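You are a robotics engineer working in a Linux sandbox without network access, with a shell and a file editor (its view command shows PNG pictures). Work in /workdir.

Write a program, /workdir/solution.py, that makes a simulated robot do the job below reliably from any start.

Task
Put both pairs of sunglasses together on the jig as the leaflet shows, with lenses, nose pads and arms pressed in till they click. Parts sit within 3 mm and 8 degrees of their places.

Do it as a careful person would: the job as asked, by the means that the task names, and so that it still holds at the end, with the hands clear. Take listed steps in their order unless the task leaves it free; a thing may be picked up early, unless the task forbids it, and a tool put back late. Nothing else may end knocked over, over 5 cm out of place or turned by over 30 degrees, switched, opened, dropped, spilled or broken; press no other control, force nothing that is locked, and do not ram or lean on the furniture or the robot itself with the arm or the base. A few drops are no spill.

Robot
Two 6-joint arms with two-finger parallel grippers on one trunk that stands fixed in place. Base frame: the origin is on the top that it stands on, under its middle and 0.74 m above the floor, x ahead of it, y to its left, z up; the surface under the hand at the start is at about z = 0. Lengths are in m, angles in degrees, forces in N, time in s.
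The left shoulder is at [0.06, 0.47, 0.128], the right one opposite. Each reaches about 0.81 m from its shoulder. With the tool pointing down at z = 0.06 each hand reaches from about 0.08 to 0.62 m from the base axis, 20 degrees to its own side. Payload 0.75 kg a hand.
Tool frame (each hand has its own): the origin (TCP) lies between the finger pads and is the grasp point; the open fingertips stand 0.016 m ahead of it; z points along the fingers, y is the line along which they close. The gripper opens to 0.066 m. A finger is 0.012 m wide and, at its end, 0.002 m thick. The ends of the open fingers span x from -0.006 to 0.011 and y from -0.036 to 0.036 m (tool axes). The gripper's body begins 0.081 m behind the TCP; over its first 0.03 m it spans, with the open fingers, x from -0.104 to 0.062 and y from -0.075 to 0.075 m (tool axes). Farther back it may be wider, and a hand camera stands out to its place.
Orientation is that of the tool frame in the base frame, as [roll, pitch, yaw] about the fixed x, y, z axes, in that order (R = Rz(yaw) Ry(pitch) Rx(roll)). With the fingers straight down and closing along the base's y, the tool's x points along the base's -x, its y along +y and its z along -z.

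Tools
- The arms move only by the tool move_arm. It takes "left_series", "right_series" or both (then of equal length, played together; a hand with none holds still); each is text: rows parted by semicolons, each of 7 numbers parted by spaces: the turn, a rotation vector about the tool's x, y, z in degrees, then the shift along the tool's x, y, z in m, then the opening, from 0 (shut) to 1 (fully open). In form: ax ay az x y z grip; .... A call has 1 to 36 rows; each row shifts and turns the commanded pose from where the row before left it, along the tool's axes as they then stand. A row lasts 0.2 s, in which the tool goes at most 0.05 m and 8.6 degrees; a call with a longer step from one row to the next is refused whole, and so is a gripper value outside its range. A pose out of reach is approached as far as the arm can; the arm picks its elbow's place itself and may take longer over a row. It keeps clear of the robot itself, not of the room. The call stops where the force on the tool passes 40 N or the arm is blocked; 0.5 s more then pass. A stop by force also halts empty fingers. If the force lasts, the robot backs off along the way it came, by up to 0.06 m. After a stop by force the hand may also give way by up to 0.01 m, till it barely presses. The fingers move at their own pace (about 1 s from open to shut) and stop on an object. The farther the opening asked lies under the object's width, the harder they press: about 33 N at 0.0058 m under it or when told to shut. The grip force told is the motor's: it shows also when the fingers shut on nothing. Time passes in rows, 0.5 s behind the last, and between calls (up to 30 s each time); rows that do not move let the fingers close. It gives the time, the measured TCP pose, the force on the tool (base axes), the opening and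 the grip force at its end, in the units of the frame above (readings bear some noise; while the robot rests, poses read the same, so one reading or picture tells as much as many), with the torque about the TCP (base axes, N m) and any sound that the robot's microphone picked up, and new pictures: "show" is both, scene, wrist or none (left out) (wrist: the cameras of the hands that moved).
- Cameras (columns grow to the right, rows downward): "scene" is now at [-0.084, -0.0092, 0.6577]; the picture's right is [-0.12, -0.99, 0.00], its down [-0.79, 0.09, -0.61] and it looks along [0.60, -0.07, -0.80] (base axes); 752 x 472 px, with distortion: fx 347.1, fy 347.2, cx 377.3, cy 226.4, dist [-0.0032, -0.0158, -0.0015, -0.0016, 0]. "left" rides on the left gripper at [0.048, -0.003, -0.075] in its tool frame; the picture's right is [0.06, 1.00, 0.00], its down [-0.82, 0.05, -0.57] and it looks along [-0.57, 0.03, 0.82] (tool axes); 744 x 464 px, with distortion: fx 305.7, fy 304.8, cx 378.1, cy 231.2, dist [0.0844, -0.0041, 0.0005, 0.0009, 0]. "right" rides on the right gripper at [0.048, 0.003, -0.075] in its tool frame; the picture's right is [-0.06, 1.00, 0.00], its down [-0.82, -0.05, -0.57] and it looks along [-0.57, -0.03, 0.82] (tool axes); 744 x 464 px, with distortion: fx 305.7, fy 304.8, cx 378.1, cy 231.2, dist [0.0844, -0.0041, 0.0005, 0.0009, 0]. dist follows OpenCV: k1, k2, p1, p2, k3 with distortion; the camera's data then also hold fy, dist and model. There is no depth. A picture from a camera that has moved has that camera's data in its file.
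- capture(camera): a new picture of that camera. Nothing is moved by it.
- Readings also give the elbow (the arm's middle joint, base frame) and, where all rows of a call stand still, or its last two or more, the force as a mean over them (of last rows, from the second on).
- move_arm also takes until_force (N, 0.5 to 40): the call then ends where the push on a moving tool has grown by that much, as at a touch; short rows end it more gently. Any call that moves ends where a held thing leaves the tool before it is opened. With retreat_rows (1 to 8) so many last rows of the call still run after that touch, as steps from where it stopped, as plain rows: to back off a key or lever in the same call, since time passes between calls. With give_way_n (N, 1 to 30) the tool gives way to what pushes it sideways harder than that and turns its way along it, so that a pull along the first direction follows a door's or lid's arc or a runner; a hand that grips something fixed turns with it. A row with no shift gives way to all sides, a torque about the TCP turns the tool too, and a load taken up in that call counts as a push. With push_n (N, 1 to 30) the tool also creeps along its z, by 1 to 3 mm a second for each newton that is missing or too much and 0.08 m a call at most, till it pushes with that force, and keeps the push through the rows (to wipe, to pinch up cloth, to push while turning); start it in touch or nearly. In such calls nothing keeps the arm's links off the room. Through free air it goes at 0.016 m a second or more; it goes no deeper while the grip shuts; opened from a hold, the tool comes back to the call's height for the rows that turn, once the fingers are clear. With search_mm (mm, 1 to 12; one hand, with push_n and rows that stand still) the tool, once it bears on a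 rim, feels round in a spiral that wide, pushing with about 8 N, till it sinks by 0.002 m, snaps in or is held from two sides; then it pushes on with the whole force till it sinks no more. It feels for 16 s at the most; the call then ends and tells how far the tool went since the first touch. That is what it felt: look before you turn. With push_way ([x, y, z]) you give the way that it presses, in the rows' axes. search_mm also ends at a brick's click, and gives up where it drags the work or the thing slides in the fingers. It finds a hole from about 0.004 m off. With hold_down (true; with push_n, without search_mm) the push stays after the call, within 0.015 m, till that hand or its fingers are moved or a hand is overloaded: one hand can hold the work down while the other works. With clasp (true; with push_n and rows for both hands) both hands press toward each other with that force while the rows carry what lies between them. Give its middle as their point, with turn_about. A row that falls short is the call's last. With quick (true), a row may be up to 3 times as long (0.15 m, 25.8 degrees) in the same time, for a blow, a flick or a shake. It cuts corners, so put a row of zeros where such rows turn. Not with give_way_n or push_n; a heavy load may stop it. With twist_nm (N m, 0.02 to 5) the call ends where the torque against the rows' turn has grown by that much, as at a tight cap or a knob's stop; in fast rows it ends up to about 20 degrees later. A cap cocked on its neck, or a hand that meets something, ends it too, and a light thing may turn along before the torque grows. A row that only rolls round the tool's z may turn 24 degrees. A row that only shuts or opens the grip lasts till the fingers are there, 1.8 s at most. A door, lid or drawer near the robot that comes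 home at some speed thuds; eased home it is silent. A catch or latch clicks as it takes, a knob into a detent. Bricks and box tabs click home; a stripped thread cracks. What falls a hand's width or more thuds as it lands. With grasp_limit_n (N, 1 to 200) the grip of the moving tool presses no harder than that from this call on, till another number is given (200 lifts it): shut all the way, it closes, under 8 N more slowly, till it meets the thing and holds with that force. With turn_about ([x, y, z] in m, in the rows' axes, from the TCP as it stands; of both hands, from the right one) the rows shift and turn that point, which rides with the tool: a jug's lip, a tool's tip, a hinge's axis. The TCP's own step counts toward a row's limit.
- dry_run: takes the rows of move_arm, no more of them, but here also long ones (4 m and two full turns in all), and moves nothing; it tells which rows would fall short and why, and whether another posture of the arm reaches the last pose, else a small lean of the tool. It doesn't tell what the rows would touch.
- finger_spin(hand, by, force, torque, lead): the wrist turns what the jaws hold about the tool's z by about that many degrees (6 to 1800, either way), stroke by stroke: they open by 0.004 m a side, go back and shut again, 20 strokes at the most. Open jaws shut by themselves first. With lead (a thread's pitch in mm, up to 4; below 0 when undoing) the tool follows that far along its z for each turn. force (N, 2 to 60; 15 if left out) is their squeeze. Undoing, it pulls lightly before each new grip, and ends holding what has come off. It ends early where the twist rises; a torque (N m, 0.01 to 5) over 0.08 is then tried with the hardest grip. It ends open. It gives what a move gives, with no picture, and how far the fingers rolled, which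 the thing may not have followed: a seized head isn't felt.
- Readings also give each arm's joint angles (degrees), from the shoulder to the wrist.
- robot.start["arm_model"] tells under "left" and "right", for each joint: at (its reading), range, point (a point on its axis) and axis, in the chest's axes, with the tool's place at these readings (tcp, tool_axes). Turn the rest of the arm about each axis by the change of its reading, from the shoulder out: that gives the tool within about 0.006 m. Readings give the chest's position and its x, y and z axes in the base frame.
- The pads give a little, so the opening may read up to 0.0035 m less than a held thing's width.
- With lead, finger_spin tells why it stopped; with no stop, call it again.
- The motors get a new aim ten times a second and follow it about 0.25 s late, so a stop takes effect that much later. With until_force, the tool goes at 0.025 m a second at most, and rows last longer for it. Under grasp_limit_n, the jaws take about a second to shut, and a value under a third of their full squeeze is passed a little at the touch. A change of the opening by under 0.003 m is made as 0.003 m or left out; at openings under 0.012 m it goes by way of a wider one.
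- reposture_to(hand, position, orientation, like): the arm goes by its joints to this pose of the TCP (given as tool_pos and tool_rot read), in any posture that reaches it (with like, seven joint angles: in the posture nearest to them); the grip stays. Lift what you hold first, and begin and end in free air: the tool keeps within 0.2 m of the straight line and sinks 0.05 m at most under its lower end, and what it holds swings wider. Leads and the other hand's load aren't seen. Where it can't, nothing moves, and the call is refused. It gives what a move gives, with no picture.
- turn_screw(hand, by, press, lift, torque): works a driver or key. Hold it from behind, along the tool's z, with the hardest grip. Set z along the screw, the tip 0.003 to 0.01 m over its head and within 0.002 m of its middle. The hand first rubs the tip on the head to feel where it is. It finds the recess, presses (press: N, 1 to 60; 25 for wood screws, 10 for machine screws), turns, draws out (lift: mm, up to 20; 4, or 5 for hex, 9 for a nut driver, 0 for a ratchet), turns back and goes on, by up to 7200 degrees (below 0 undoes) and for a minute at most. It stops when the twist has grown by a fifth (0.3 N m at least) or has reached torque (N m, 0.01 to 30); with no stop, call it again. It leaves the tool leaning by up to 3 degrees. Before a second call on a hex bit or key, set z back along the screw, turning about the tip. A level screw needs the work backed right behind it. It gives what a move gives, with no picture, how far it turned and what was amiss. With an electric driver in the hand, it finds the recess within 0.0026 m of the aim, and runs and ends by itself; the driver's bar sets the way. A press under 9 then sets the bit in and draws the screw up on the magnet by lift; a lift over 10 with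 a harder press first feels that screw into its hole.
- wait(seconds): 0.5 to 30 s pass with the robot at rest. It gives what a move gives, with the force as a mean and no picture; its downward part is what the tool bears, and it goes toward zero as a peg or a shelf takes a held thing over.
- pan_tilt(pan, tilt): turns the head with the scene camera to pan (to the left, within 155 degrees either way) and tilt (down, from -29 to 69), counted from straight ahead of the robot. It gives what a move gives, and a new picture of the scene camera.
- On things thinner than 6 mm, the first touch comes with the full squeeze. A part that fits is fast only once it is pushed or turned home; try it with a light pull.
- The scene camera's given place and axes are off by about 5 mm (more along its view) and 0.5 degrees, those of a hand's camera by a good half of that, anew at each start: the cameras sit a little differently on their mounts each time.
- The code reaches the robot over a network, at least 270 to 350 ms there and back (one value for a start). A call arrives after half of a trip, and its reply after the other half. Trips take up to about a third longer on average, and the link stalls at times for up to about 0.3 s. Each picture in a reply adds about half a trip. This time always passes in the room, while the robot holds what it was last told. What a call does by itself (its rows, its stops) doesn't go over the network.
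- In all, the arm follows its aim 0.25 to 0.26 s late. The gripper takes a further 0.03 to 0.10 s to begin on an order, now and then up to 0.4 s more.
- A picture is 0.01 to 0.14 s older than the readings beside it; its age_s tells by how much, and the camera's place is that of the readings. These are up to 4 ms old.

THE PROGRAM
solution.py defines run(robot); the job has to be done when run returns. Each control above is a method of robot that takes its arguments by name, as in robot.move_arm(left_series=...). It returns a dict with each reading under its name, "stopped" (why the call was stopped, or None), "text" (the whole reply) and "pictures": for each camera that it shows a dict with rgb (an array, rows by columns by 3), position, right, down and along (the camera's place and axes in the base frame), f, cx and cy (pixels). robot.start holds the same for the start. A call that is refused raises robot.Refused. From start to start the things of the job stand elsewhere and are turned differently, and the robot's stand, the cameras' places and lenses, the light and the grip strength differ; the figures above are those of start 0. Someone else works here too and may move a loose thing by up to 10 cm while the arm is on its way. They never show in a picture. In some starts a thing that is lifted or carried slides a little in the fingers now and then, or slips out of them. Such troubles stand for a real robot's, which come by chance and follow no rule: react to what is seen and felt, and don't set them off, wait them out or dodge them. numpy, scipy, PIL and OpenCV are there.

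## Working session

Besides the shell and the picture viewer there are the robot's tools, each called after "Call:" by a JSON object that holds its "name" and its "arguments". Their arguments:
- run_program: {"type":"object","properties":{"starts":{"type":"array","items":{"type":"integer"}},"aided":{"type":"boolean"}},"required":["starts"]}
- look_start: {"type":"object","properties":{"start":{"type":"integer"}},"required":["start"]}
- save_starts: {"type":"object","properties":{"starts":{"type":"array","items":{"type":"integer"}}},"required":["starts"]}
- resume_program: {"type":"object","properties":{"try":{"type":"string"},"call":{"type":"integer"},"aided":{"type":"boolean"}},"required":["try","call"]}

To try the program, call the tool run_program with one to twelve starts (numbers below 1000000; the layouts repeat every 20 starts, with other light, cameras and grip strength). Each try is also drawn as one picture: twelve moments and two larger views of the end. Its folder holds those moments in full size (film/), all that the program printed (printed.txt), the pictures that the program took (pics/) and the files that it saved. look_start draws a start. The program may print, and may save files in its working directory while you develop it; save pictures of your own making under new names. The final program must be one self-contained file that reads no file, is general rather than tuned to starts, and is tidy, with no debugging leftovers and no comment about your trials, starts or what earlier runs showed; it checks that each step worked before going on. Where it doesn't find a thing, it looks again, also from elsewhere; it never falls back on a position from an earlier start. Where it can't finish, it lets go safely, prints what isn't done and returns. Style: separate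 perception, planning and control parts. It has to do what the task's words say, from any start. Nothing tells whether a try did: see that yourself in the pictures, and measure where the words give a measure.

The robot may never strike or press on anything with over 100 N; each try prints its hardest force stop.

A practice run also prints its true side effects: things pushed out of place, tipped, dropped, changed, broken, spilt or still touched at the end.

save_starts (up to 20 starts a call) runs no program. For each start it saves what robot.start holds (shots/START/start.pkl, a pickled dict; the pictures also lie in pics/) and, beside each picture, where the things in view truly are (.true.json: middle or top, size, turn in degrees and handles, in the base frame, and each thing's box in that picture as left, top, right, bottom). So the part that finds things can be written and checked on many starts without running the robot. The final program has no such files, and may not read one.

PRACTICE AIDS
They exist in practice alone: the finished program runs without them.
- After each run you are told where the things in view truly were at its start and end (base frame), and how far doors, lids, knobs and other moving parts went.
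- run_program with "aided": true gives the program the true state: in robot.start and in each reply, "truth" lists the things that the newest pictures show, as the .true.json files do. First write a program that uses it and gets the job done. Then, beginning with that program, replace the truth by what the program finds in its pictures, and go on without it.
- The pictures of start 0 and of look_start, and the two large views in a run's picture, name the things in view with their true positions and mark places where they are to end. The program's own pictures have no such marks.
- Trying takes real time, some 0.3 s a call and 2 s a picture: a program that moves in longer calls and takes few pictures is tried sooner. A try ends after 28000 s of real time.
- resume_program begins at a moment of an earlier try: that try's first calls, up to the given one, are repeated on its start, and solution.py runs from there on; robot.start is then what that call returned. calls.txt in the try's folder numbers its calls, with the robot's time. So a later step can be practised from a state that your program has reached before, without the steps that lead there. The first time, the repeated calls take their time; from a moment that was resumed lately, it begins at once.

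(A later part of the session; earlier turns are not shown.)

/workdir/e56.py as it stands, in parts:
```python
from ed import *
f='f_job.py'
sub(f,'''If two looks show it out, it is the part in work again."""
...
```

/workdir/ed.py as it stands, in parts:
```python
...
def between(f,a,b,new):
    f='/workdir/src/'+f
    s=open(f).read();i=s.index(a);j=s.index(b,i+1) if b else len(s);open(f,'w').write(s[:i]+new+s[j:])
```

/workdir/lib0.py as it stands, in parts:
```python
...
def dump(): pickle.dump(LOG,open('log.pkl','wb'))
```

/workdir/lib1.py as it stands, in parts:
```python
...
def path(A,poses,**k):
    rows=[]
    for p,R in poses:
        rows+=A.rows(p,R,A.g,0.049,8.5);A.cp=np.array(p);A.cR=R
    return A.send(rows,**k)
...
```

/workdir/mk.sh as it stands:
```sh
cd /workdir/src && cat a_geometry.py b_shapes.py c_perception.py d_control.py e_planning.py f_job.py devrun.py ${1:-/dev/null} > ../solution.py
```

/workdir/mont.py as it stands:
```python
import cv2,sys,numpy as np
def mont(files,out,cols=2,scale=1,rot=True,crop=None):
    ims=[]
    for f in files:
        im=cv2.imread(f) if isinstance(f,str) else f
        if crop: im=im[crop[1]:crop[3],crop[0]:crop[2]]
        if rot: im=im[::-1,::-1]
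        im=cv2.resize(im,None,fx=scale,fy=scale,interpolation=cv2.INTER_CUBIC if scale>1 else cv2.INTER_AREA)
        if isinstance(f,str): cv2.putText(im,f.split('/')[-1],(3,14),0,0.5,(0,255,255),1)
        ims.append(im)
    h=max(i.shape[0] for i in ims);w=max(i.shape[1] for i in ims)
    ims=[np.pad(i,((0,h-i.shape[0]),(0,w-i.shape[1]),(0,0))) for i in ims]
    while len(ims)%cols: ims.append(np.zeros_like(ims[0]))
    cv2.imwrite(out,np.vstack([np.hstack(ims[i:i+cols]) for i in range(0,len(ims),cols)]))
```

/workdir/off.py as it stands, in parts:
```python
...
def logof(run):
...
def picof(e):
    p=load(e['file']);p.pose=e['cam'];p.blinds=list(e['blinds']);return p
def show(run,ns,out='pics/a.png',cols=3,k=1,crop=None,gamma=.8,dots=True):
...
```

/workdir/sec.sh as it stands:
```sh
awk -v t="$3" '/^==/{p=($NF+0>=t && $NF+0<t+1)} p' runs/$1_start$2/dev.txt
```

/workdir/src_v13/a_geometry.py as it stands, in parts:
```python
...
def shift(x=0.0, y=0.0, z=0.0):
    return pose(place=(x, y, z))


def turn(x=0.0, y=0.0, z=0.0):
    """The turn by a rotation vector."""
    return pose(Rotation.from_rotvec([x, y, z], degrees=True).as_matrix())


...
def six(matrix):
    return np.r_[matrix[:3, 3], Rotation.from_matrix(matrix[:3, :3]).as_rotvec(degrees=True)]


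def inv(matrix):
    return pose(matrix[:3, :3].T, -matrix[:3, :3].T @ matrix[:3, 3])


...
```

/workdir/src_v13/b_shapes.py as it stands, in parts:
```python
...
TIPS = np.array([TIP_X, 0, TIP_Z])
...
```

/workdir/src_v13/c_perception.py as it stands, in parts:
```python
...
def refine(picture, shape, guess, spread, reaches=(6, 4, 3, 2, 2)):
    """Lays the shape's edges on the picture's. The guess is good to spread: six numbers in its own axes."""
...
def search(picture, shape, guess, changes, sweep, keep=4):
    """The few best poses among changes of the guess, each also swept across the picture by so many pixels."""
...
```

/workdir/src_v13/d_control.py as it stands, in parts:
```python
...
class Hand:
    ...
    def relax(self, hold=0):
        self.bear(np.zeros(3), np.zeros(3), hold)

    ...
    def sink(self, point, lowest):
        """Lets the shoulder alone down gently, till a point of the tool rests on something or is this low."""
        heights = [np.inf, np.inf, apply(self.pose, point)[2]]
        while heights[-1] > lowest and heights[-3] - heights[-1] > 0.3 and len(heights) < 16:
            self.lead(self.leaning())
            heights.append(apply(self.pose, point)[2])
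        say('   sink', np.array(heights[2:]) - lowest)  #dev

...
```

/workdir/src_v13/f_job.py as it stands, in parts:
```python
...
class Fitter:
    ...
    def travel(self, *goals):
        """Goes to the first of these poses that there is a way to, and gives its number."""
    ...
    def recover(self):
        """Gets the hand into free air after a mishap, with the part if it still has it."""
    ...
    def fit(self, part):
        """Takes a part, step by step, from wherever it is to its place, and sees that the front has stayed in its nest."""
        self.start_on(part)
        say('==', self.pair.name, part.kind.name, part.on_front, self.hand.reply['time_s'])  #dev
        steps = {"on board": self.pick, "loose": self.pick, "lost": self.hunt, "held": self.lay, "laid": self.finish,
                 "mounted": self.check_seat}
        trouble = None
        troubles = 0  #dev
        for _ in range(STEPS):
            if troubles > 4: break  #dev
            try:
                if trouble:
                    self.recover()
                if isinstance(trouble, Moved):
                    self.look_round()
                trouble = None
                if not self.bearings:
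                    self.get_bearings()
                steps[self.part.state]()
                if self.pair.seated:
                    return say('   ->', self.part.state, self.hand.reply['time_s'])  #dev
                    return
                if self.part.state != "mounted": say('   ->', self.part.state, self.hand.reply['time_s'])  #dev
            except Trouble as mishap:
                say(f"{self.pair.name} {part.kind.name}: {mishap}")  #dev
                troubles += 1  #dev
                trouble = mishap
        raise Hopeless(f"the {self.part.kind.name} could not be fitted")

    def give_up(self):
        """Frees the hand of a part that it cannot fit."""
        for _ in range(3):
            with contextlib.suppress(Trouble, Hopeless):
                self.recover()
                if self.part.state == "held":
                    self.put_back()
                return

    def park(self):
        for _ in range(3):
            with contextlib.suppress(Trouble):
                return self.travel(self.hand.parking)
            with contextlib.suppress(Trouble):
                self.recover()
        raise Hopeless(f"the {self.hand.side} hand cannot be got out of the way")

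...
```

```bash
cd /workdir && grep -c "^reseat" runs/0[45]*/dev.txt | grep -v ":0" | tr '\n' ' '; echo; python rep.py 053 330; python rep.py 052 330
```

```text
runs/050_start124/dev.txt:7 runs/050_start141/dev.txt:1 runs/050_start148/dev.txt:2 runs/051_start141/dev.txt:2 runs/051_start146/dev.txt:1 runs/051_start148/dev.txt:1 runs/051_start152/dev.txt:2 runs/051_start155/dev.txt:2 runs/052_start209/dev.txt:1 runs/053_start211/dev.txt:1 runs/053_start214/dev.txt:1 runs/054_start228/dev.txt:2 runs/055_start200/dev.txt:1 runs/055_start204/dev.txt:1 runs/055_start205/dev.txt:4 runs/055_start206/dev.txt:6 runs/055_start208/dev.txt:7 runs/055_start209/dev.txt:5 runs/055_start211/dev.txt:6 
runs/053_start210
   c-arm@1143 o(-0.1,-1.5,0.9) snap mounted <astray>
runs/053_start211
   t-arm@568 o(4.8,1.6,8.1) <the arm has strayed from its place> o(-0.8,0.6,3.0) snap mounted
   c-lens@933 laid snap <astray> mounted
   c-nose@1074 o(-0.8,-1.9,4.3) o(0.6,0.1,1.4) snap mounted
   c-arm@1437 o(-0.0,1.5,2.7) snap <reseat> laid mounted
   t-front@716 mounted <astray>
runs/053_start212
   t-front@4 !57.5 stopped in row 1 (left hand): the held thing left the tool; the commanded pose is  <the held thing left the tool; the comman> <the front is not where it was> <the front is not where it was> loose S(1.5,1) laid mounted
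   t-arm@530 o(-0.3,-0.2,7.0) o(1.1,0.7,1.7) snap mounted
   c-front@9 laid loose !960.2 stopped in row 7 (right hand): the held thing left the tool; the commanded pose i <the held thing left the tool; the comman> loose laid mounted
runs/053_start213
   c-arm@1319 o(0.1,-1.6,2.4) snap mounted <astray>
runs/053_start214
   t-lens@111 laid snap <astray> mounted
   t-arm@591 o(-0.1,0.7,2.9) snap <reseat> laid loose <the front is not where it was> <astray> <there is no way to a pose> <the front is not where it was> <astray> <there is no way to a pose> <the front is not where it was>
   c-arm@1493 o(-0.5,-0.0,7.1) o(-0.3,-0.6,2.0) snap mounted
runs/053_start215
   c-arm@1229 o(-1.0,-1.2,2.9) snap mounted <astray>
runs/053_start216
   c-arm@1150 <astray> o(-0.6,0.1,6.7) o(0.1,-1.4,1.9) snap mounted
runs/053_start217
   t-nose@284 o(0.4,-1.6,4.4) o(-0.4,1.1,1.7) snap mounted
   t-arm@395 o(0.3,0.9,7.0) o(0.3,1.5,1.6) snap mounted
   c-lens@880 <astray> laid snap mounted
runs/053_start218
   c-arm@1112 S(0.5,1) o(0.9,0.4,7.9) S(2.9,2) o(-0.3,0.3,6.9) S(2.7,2) o(0.3,-0.3,3.0) snap mounted
runs/053_start219
   c-nose@1040 o(0.5,1.7,4.0) o(-0.5,-0.6,1.4) snap mounted
runs/052_start200
   t-arm@440 o(0.4,-1.3,7.5) o(-0.2,-0.1,1.7) snap mounted
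runs/052_start201
runs/052_start202
   c-front@9 !772.7 stopped in row 6 (right hand): the held thing left the tool; the commanded pose i <the held thing left the tool; the comman> loose laid mounted
   c-nose@1227 o(0.4,0.5,4.2) S(3.5,1) snap mounted
runs/052_start203
   c-front@9 <astray> laid mounted
runs/052_start204
   t-arm@552 o(-0.5,0.2,0.3) snap mounted <astray>
runs/052_start205
   t-arm@419 o(-0.2,0.2,7.2) o(0.5,-0.2,6.3) o(0.3,1.5,1.3) snap mounted
   c-lens@940 <astray> S(0.3,1) S(0.2,1) laid snap mounted
   c-arm@1156 o(-0.6,1.5,7.5) o(0.2,-0.8,3.3) snap mounted
   c-arm@1302 o(-0.1,-0.3,6.7) o(-0.2,-0.6,2.6) snap mounted
runs/052_start206
   t-lens@130 laid snap <astray> mounted
   c-arm@1200 o(-0.2,-0.6,2.9) snap mounted <astray>
runs/052_start207
   t-arm@565 o(-0.0,0.0,6.0) o(0.9,0.9,2.2) snap mounted
   c-arm@1233 S(0.8,0) o(-1.2,-1.4,2.3) snap mounted <astray>
runs/052_start208
   t-lens@296 laid snap <astray> mounted
   t-arm@523 o(-0.6,1.2,2.3) snap <astray> mounted
   c-lens@1031 <astray> laid snap mounted
   c-nose@1161 <astray> o(-0.1,-0.6,1.4) snap mounted
   c-arm@1258 o(-1.0,-0.6,7.3) o(-0.9,-0.9,1.9) snap mounted
   c-arm@1416 <astray> o(-0.5,-1.2,7.2) o(-1.1,-0.3,1.4) snap mounted
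   t-front@740 <astray> <astray> mounted
runs/052_start209
   t-arm@446 o(0.1,0.1,3.2) snap <reseat> laid loose laid mounted
```

```bash
cd /workdir && for a in "053 214 591" "053 211 1437" "052 209 446"; do echo "#### $a"; sh sec.sh $a | awk '/^   off /{p=1} p{print} /^reseat/{exit}' | cut -c1-170; done
```

```text
#### 053 214 591
   off [-0.11  0.68  2.94]
   push 4 [-0.34  1.51  1.01] [-1.22  4.38  1.85]
   push 8 [-0.39  1.31  0.71] [-0.9   3.25  7.67]
   push 12 [-0.1   0.97  0.44] [-2.69  4.79 11.59]
!! 672.4 None ['heard: snap']
   push 16 [-0.4   0.74 -0.65] [-2.77  3.14 15.4 ]
   slide [-1.34  0.19 -0.25] [-0.42 -0.25  0.18]
   65 jig    0.76 463 [-0.35 -0.53  1.17 -0.42  0.04 -0.36]
   65 front  0.75 397 [-0.06  0.04  0.05  0.02 -0.03  0.08]
   slide [-0.62  0.41  0.83] [ 0.09  0.07 -0.22]
   66 jig    0.76 553 [13.   -7.66  6.95 -3.31 -1.23  0.69]
   66 bare   0.88 172 [  5.48   1.15 -10.33   0.66  -3.69  -0.13]
   66 seat   0.80 408 [-2.52 -0.62  8.83 -0.57  3.41  0.33]
   seat 2.9
   67 jig    0.80 570 [ 3.59  0.79 -1.47  0.38 -2.22 -0.09]
   67 bare   0.90 232 [ 1.26 -2.58 -4.2  -0.83 -0.11 -0.23]
   67 seat   0.83 383 [-1.39  2.06  5.45  0.81  0.22  0.7 ]
   seat 3.1
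reseat
#### 053 211 1437
   off [-0.02  1.47  2.7 ]
   push 4 [-0.55  0.3   1.03] [0.38 1.08 1.93]
   push 8 [-0.94  0.37 -0.25] [1.25 3.63 7.75]
   push 12 [-0.95 -0.03 -0.26] [ 0.98 -0.73  7.63]
   push 16 [-0.96 -0.12 -0.35] [ 0.34  0.56 11.85]
!! 1553.2 None ['heard: snap']
   push 20 [-0.81 -0.17 -1.47] [-0.36 -1.76 14.64]
   slide [-0.15 -0.84  0.17] [0.14 0.21 0.13]
  141 jig    0.81 381 [ 1.58  1.07  1.91  0.56  0.34 -0.94]
  141 front  0.85 349 [ 0.03 -0.    0.02 -0.02  0.1  -0.09]
   slide [-1.32 -1.62  0.65] [ 0.27 -0.25  0.06]
  142 jig    0.72 536 [ 9.24 -2.02  3.63  1.57 -1.07 -0.01]
  142 bare   0.89 177 [ 4.3   0.51 -8.75 -0.51 -2.95  0.5 ]
  142 seat   0.78 413 [-3.   -0.83  8.1   0.31  3.02 -1.17]
   seat 3.9
  143 jig    0.75 640 [ 1.74 -1.41 -1.84 -0.45 -0.75 -0.01]
  143 bare   0.88 203 [ 1.67  0.96 -3.29  0.91 -0.97  0.57]
  143 seat   0.79 415 [-2.2  -0.25  5.48 -1.1   1.19 -1.68]
   seat 3.3
reseat
#### 052 209 446
   off [0.1  0.14 3.24]
   push 4 [-0.05 -0.16  0.62] [-1.32  4.    4.63]
   push 8 [ 0.04 -0.15  0.42] [-1.69  8.29  7.88]
   push 12 [ 0.32 -0.68  0.02] [-2.4   7.06 12.71]
!! 531.7 None ['heard: snap']
   push 16 [ 0.57 -2.72 -0.89] [-3.2  10.68 16.15]
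   slide [-1.76  0.27 -2.44] [-0.58 -0.03 -0.09]
   52 jig    0.58 423 [-0.22 -2.8   1.5   0.15 -1.33 -1.24]
   52 front  0.68 378 [-0.11 -0.08  0.09 -0.07 -0.03  0.02]
   slide [-0.3   2.42 -0.91] [-0.11 -0.19 -0.05]
   53 jig    0.57 450 [ 9.69 10.59 -3.94  1.88  3.59  3.23]
   53 bare   0.93 326 [ 1.51  5.3  -4.22  0.99 -3.91  0.1 ]
   53 seat   0.67 287 [ 0.09 -4.63  3.95 -1.06  3.51 -1.43]
   seat 4.5
   way 0.7
   54 jig    0.60 540 [ 1.86  1.79 -1.25  2.21 -3.12  0.26]
   54 bare   0.91 364 [ 0.41  3.9  -3.85 -0.77 -0.47  0.48]
   54 seat   0.78 386 [ 0.99 -4.33  3.88  0.68  0.52 -1.27]
   seat 4.9
reseat
```

```bash
cd /workdir && python - <<'E'
from off import *
show('053_start214',[63,64,65,66,67],'pics/a1.png',cols=5,dots=False,k=.6)
show('053_start211',[139,140,141,142,143],'pics/a2.png',cols=5,dots=False,k=.6)
show('052_start209',[50,51,52,53,54],'pics/a3.png',cols=5,dots=False,k=.6)
cv2.imwrite('pics/a.png',np.vstack([cv2.imread(f'pics/a{i}.png') for i in (1,2,3)]))
E
```

```text
(no output)
```

View /workdir/pics/a.png

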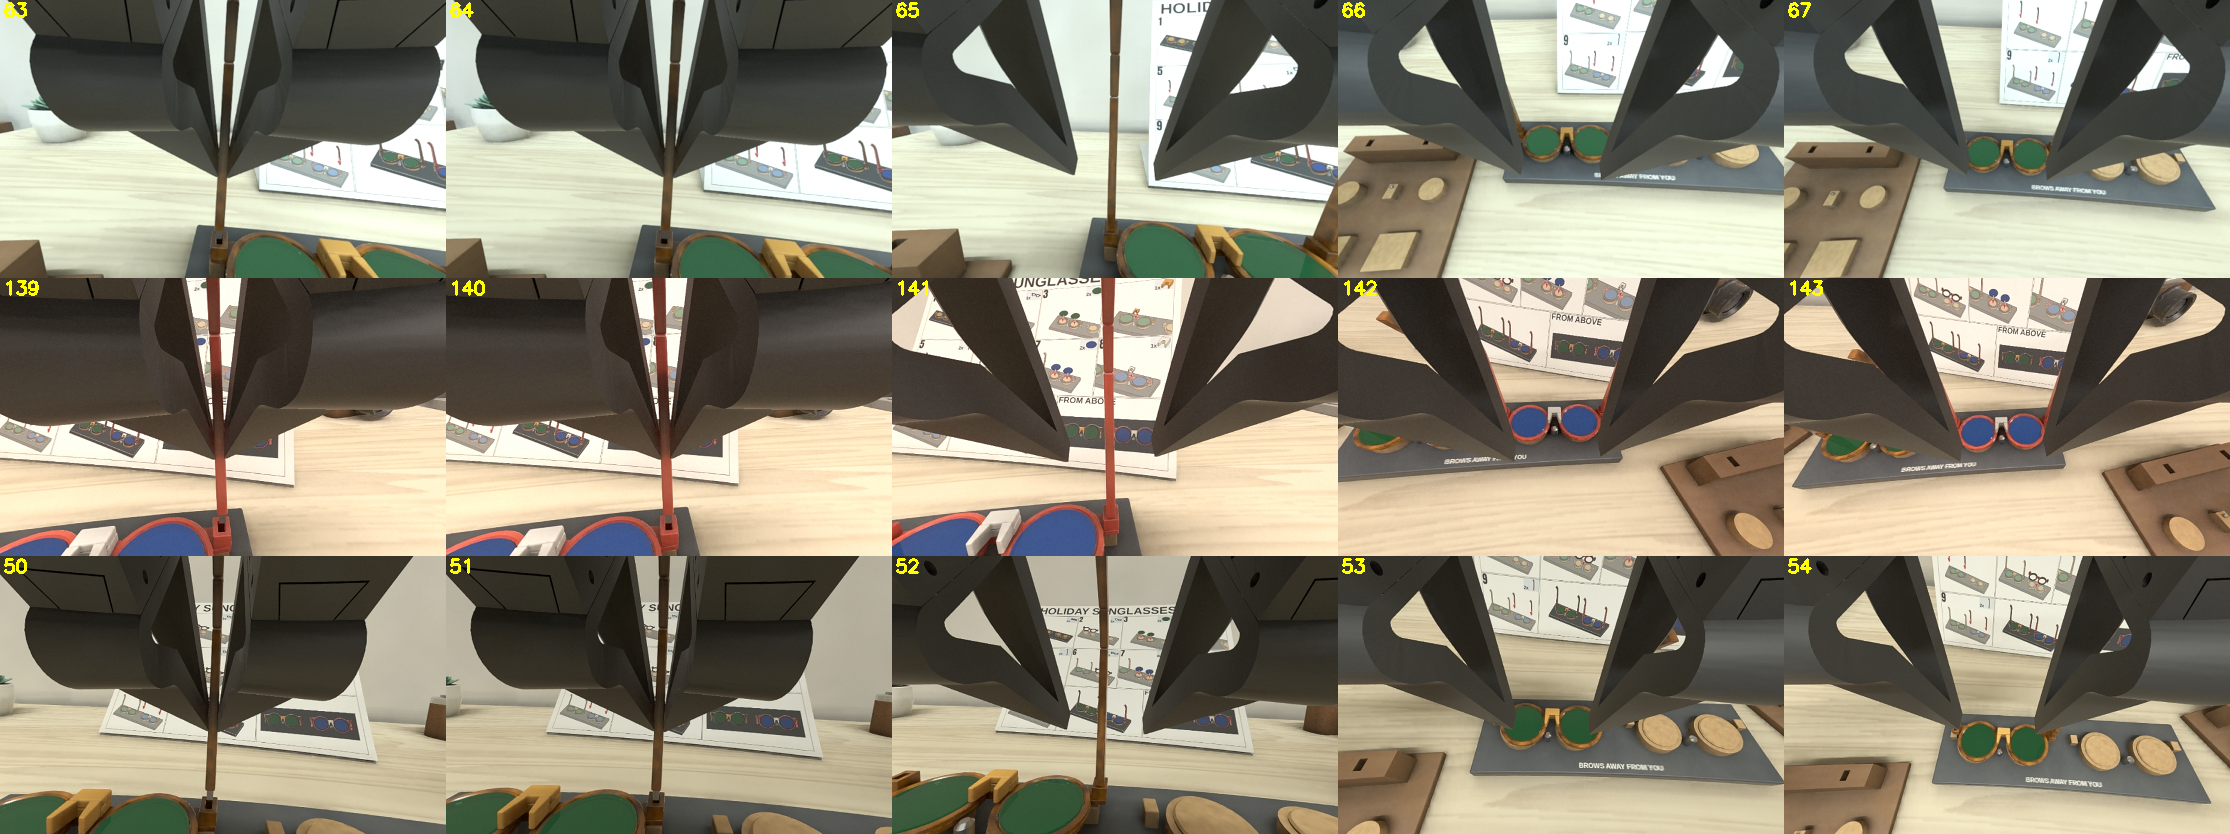

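```bash
cd /workdir && grep -B4 -A12 "^   seat 3.6" runs/056*/dev.txt | cut -c1-150; cat t24.py | head -40
```

```text
runs/056_start234/dev.txt-   slide [ 0.58 -0.33  1.04] [ 0.1   0.21 -0.17]
runs/056_start234/dev.txt-   60 jig    0.74 523 [ 6.35 -8.31 -4.45 -0.88 -1.21  1.82]
runs/056_start234/dev.txt-   60 bare   0.70 176 [-1.64  2.79 -0.14 -0.24 -0.    0.38]
runs/056_start234/dev.txt-   60 seat   0.77 349 [ 0.02 -0.05  0.07 -0.28 -0.12 -0.49]
runs/056_start234/dev.txt:   seat 3.6 0.70 0.77
runs/056_start234/dev.txt-tortoiseshell arm: there is no way to a pose
runs/056_start234/dev.txt-   slide [ 0.9  -0.45  4.28] [0.52 0.15 0.01]
runs/056_start234/dev.txt-   61 jig    0.71 599 [ 0.06 -0.68  0.49 -0.23 -0.95 -0.23]
runs/056_start234/dev.txt-   61 bare   0.73 194 [-0.08  0.73  0.01 -0.02  0.09  0.05]
runs/056_start234/dev.txt-   61 seat   0.73 416 [ 0.18 -0.06  0.02 -0.58  0.02 -0.72]
runs/056_start234/dev.txt-   seat 1.1 0.73 0.73
runs/056_start234/dev.txt-   -> mounted 789.2
runs/056_start234/dev.txt-== tortoiseshell arm [13.05 65.55  3.55] 789.2
runs/056_start234/dev.txt-   margin 20 [ -6.65   0.    57.56   0.   141.     0.  ]
runs/056_start234/dev.txt-   62 board  0.96 189 [-0.7  -3.02  1.41 -0.73 -0.32 -0.36]
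runs/056_start234/dev.txt-   62 part   0.96 146 [-0.14 -0.01  0.03  0.02  0.1  -0.11]
runs/056_start234/dev.txt-   slide [-1.64 -2.78  4.17] [0.31 0.33 0.58]
from off import *
exec(open('/workdir/src/d_control.py').read());exec(open('/workdir/src/e_planning.py').read())
part=int(sys.argv[1]);out=[]
def S(d):
    s=Shape();s.__dict__.update({k:(list(v) if k=='prisms' else v) for k,v in d.items()});return s
def cands(p,shape,guess):
    changes=[shift(x,y)@turn(z=yaw) for x,y,yaw in itertools.product(range(-12,13,3),repeat=3)]
    return [(six(inv(guess)@f.pose),f.share,f.count) for f in [refine(p,shape,s,[4,4,.15,.15,.15,4]) for s in [guess]+search(p,shape,guess,changes,0)]]
for e in pickle.load(open('seat.pkl','rb'))[part::2]:
    p=picof(e);g,b=S(e['glasses']),S(e['bare']);nest=shift(0,e['side']*NEST_Y,NEST_Z)
    if e['joint']: J=e['jig']
    else:
        joint=S(e['bare']);pr=list(joint.prisms);joint.add(g,nest[:3,3]);joint.prisms=pr;J=locate(p,joint,e['jig'],15,2.25).pose
    N=J@nest;t=e['truth'];seated=t['tilt']==0 and t['foot_top_z'][0]<.0305
    out.append((e['run'],e['n'],seated,t['tilt'],cands(p,Shape().add(b,-nest[:3,3]),N),cands(p,g,N)))
for run in sorted(os.path.basename(d) for d in glob.glob('runs/054*'))[part::2]:
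    L=logof(run)
    for a,b in zip(L,L[1:]):
        if a['name']=='bare' and a['file']:
            p=picof(a);out.append((run,a['n'],not(run[-3:]=='228' and a['n'] in(151,152)),0,cands(p,a['shape'],a['guess']),cands(p,b['shape'],b['guess'])))
pickle.dump(out,open(f'seat_c{part}.pkl','wb'))
```

```bash
cd /workdir && cat t25.py; python - <<'E'
from off import *
for r in ('055_start205','056_start234','053_start214'):
    L=logof(r);print(r,[ (e['truth'] is not None) for e in L[:3]])
L=logof('055_start205')
e=[e for e in L if e['name']=='seat'][0];print(e['truth'][:2] if e['truth'] else None)
E
```

```text
from off import *
O=sorted(pickle.load(open('seat_c0.pkl','rb'))+pickle.load(open('seat_c1.pkl','rb')),key=lambda o:o[:2])
rims=np.outer((-1,1),(0,RIM_Y,0))
def meas(o,bias):
    pick=lambda C:max([(c[1]*c[2]*(bias if i==0 else 1),i) for i,c in enumerate(C)])[1]
    u,g=o[4][pick(o[4])],o[5][pick(o[5])]
    return np.hypot(*(apply(inv(step(u[0]))@step(g[0]),rims)-rims)[:,:2].T).max(),min(u[1],g[1])
for bias in (1,1.05,1.1,1.2,1.3):
  for thr in (2,2.5):
    M=np.array([meas(o,bias) for o in O]);al=(M[:,0]>thr)|(M[:,1]<.55);s=np.array([o[2] for o in O]);flat=np.array([o[3]==0 for o in O])
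    print(bias,thr,'FP',(al&s).sum(),'/',s.sum(),[o[0][:3]+o[0][-3:]+':%d'%o[1] for o,a in zip(O,al&s) if a],'TP flat',(al&~s&flat).sum(),(~s&flat).sum(),'tilted',(al&~s&~flat).sum(),(~s&~flat).sum())
055_start205 [True, True, True]
056_start234 [False, False, False]
053_start214 [True, True, True]
[{'name': 'tortoiseshell sunglasses front', 'centre': [0.35, 0.034, 0.036], 'size': [0.141, 0.055, 0.011], 'yaw': -90.0, 'tilt': 0, 'foot_top_z': [0.03, 0.041]}, {'name': 'coral sunglasses front', 'centre': [0.21, -0.344, 0.026], 'size': [0.141, 0.055, 0.011], 'yaw': -99.0, 'tilt': 0, 'foot_top_z': [0.02, 0.031]}]
```

```bash
cd /workdir && cat > t26.py <<'E'
from off import *
exec(open('/workdir/src/d_control.py').read());exec(open('/workdir/src/e_planning.py').read())
part=int(sys.argv[1]);out=[]
def cands(p,shape,guess):
    changes=[shift(x,y)@turn(z=yaw) for x,y,yaw in itertools.product(range(-12,13,3),repeat=3)]
    return [(six(inv(guess)@f.pose),f.share,f.count) for f in [refine(p,shape,s,[4,4,.15,.15,.15,4]) for s in [guess]+search(p,shape,guess,changes,0)]]
for run in sorted(os.path.basename(d) for d in glob.glob('runs/05[56]*'))[part::2]:
    L=logof(run)
    for a,b in zip(L,L[1:]):
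        if a['name']=='bare' and a['file']:
            seated,tl=True,0
            if a['truth']:
                name='tortoiseshell' if a['side']=='left' else 'coral'
                t=[t for t in a['truth'] if t['name']==name+' sunglasses front']
                if not t: continue
                t=t[0];seated=t['tilt']==0 and t['foot_top_z'][0]<.0305;tl=t['tilt']
            p=picof(a);out.append((run,a['n'],seated,tl,cands(p,a['shape'],a['guess']),cands(p,b['shape'],b['guess'])))
pickle.dump(out,open(f'seat_c{part+2}.pkl','wb'))
E
(OMP_NUM_THREADS=1 python t26.py 0 & OMP_NUM_THREADS=1 python t26.py 1; wait); sed -i "s/^O=.*/O=sorted(sum((pickle.load(open(f,'rb')) for f in glob.glob('seat_c?.pkl')),[]),key=lambda o:o[:2])/" t25.py; python t25.py
```

```text
1 2 FP 15 / 582 ['051141:188', '051152:228', '051155:190', '052201:133', '053214:103', '054224:42', '054224:96', '054231:133', '055206:131', '055206:132', '055206:133', '055206:158', '055206:160', '055209:109', '056234:60'] TP flat 38 43 tilted 95 108
1 2.5 FP 13 / 582 ['051141:188', '051152:228', '051155:190', '053214:103', '054224:42', '054224:96', '054231:133', '055206:131', '055206:132', '055206:133', '055206:160', '055209:109', '056234:60'] TP flat 34 43 tilted 87 108
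1.05 2 FP 14 / 582 ['051141:188', '051152:228', '051155:190', '052201:133', '053214:103', '054224:42', '054224:96', '054231:133', '055206:131', '055206:132', '055206:133', '055206:158', '055206:160', '055209:109'] TP flat 39 43 tilted 94 108
1.05 2.5 FP 12 / 582 ['051141:188', '051152:228', '051155:190', '053214:103', '054224:42', '054224:96', '054231:133', '055206:131', '055206:132', '055206:133', '055206:160', '055209:109'] TP flat 34 43 tilted 87 108
1.1 2 FP 14 / 582 ['051141:188', '051152:228', '051155:190', '052201:133', '053214:103', '054224:42', '054224:96', '054231:133', '055206:131', '055206:132', '055206:133', '055206:158', '055206:160', '055209:109'] TP flat 39 43 tilted 94 108
1.1 2.5 FP 12 / 582 ['051141:188', '051152:228', '051155:190', '053214:103', '054224:42', '054224:96', '054231:133', '055206:131', '055206:132', '055206:133', '055206:160', '055209:109'] TP flat 34 43 tilted 86 108
1.2 2 FP 13 / 582 ['051141:188', '051152:228', '051155:190', '052201:133', '053214:103', '054224:42', '054224:96', '055206:131', '055206:132', '055206:133', '055206:158', '055206:160', '055209:109'] TP flat 38 43 tilted 94 108
1.2 2.5 FP 11 / 582 ['051141:188', '051152:228', '051155:190', '053214:103', '054224:42', '054224:96', '055206:131', '055206:132', '055206:133', '055206:160', '055209:109'] TP flat 33 43 tilted 86 108
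1.3 2 FP 14 / 582 ['051141:188', '051152:228', '051152:229', '051155:190', '052201:133', '053214:103', '054224:42', '054224:96', '055206:131', '055206:132', '055206:133', '055206:158', '055206:160', '055209:109'] TP flat 37 43 tilted 92 108
1.3 2.5 FP 12 / 582 ['051141:188', '051152:228', '051152:229', '051155:190', '053214:103', '054224:42', '054224:96', '055206:131', '055206:132', '055206:133', '055206:160', '055209:109'] TP flat 32 43 tilted 84 108
```

```bash
cd /workdir && PYTHONPATH=/workdir python - <<'E'
from ed import *
f='f_job.py'
between(f,'    def give_up(self):','    def park(self):','''    def put_aside(self):
        """Sets the held part down on the bare table, before its nest or behind it."""
        hand, part = self.hand, self.part
        self.travel(*[self.jig @ shift(x, self.pair.nest[1], 15) @ self.laid @ inv(self.held) for x in (-110, 100)])
        hand.sink(TIPS, -np.inf)
        hand.relax()
        part.state, part.lies = "loose", hand.pose @ self.held
        self.recover()

    def give_up(self):
        """Frees the hand of a part that it cannot fit."""
        for put_down in (self.put_back, self.put_back, self.put_aside, self.put_aside):
            with contextlib.suppress(Trouble, Hopeless):
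                self.recover()
                if self.part.state == "held":
                    put_down()
                return

''')
E
cat > fin.sh <<'E'
cd /workdir/src && cat a_geometry.py b_shapes.py c_perception.py d_control.py e_planning.py f_job.py | grep -v '#dev$' > ../solution.py
E
sh fin.sh; python -m pyflakes solution.py 2>&1 | head; python -m pycodestyle --max-line-length=140 solution.py 2>&1 | head; awk '{ if (length($0)>130) c++; if (length($0)>m) m=length($0)} END {print c, m, NR}' solution.py; grep -n "say(\|note(\|trace(\|VERBOSE" solution.py; python mock.py 5 | tail -2; for s in 1 2 3; do python mock.py $s 0.15 $s | tail -3; done
```

```text
python3.13: No module named pyflakes
python3.13: No module named pycodestyle
2 135 1852
Both pairs are put together.
calls 438 time 853
The coral pair: the front cannot be reached.
Not done: a coral front is not fitted; a coral lens is not fitted; a coral lens is not fitted; a coral nose pad is not fitted; a coral arm is not fitted; a coral arm is not fitted; the coral pair was not seen to sit in its nest.
calls 367 time 668
The tortoiseshell pair: the lens cannot be reached.
Not done: a tortoiseshell lens is not fitted.
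calls 765 time 1358
The coral pair: the front cannot be reached.
Not done: a tortoiseshell lens is not fitted; a tortoiseshell arm is not fitted; a coral front is not fitted; a coral lens is not fitted; a coral lens is not fitted; a coral nose pad is not fitted; a coral arm is not fitted; a coral arm is not fitted; the coral pair was not seen to sit in its nest.
calls 437 time 775
```

```bash
cd /workdir && sh mk.sh && sed -i 's/if troubles > 4: break  #dev/if troubles > 9: break  #dev/' src/f_job.py && sh mk.sh && python mock.py 1 0.15 1 | tail -3 | cut -c1-100; awk '/^== coral front/{p=1} p' /tmp/mock/dev.txt | grep -v "slide\|settle\|miss" | cut -c1-160 | head -40
```

```text
The coral pair: the front cannot be reached.
Not done: a coral front is not fitted; a coral lens is not fitted; a coral lens is not fitted; a cor
calls 376 time 671
== coral front [0. 0. 0.] 8.0
   margin 20 [   0.     28.16   10.09 -124.72 -124.72   -5.45]
coral front: the front is not where it was
coral front: the front is not where it was
   -> loose 650.2
== tortoiseshell front [0. 0. 0.] 608.4
   seat 0.0 0.95 0.95
   -> mounted 667.2
```

```bash
cd /workdir && sh mk.sh && python mock.py 4 | tail -2
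```

```text
Both pairs are put together.
calls 450 time 852
```

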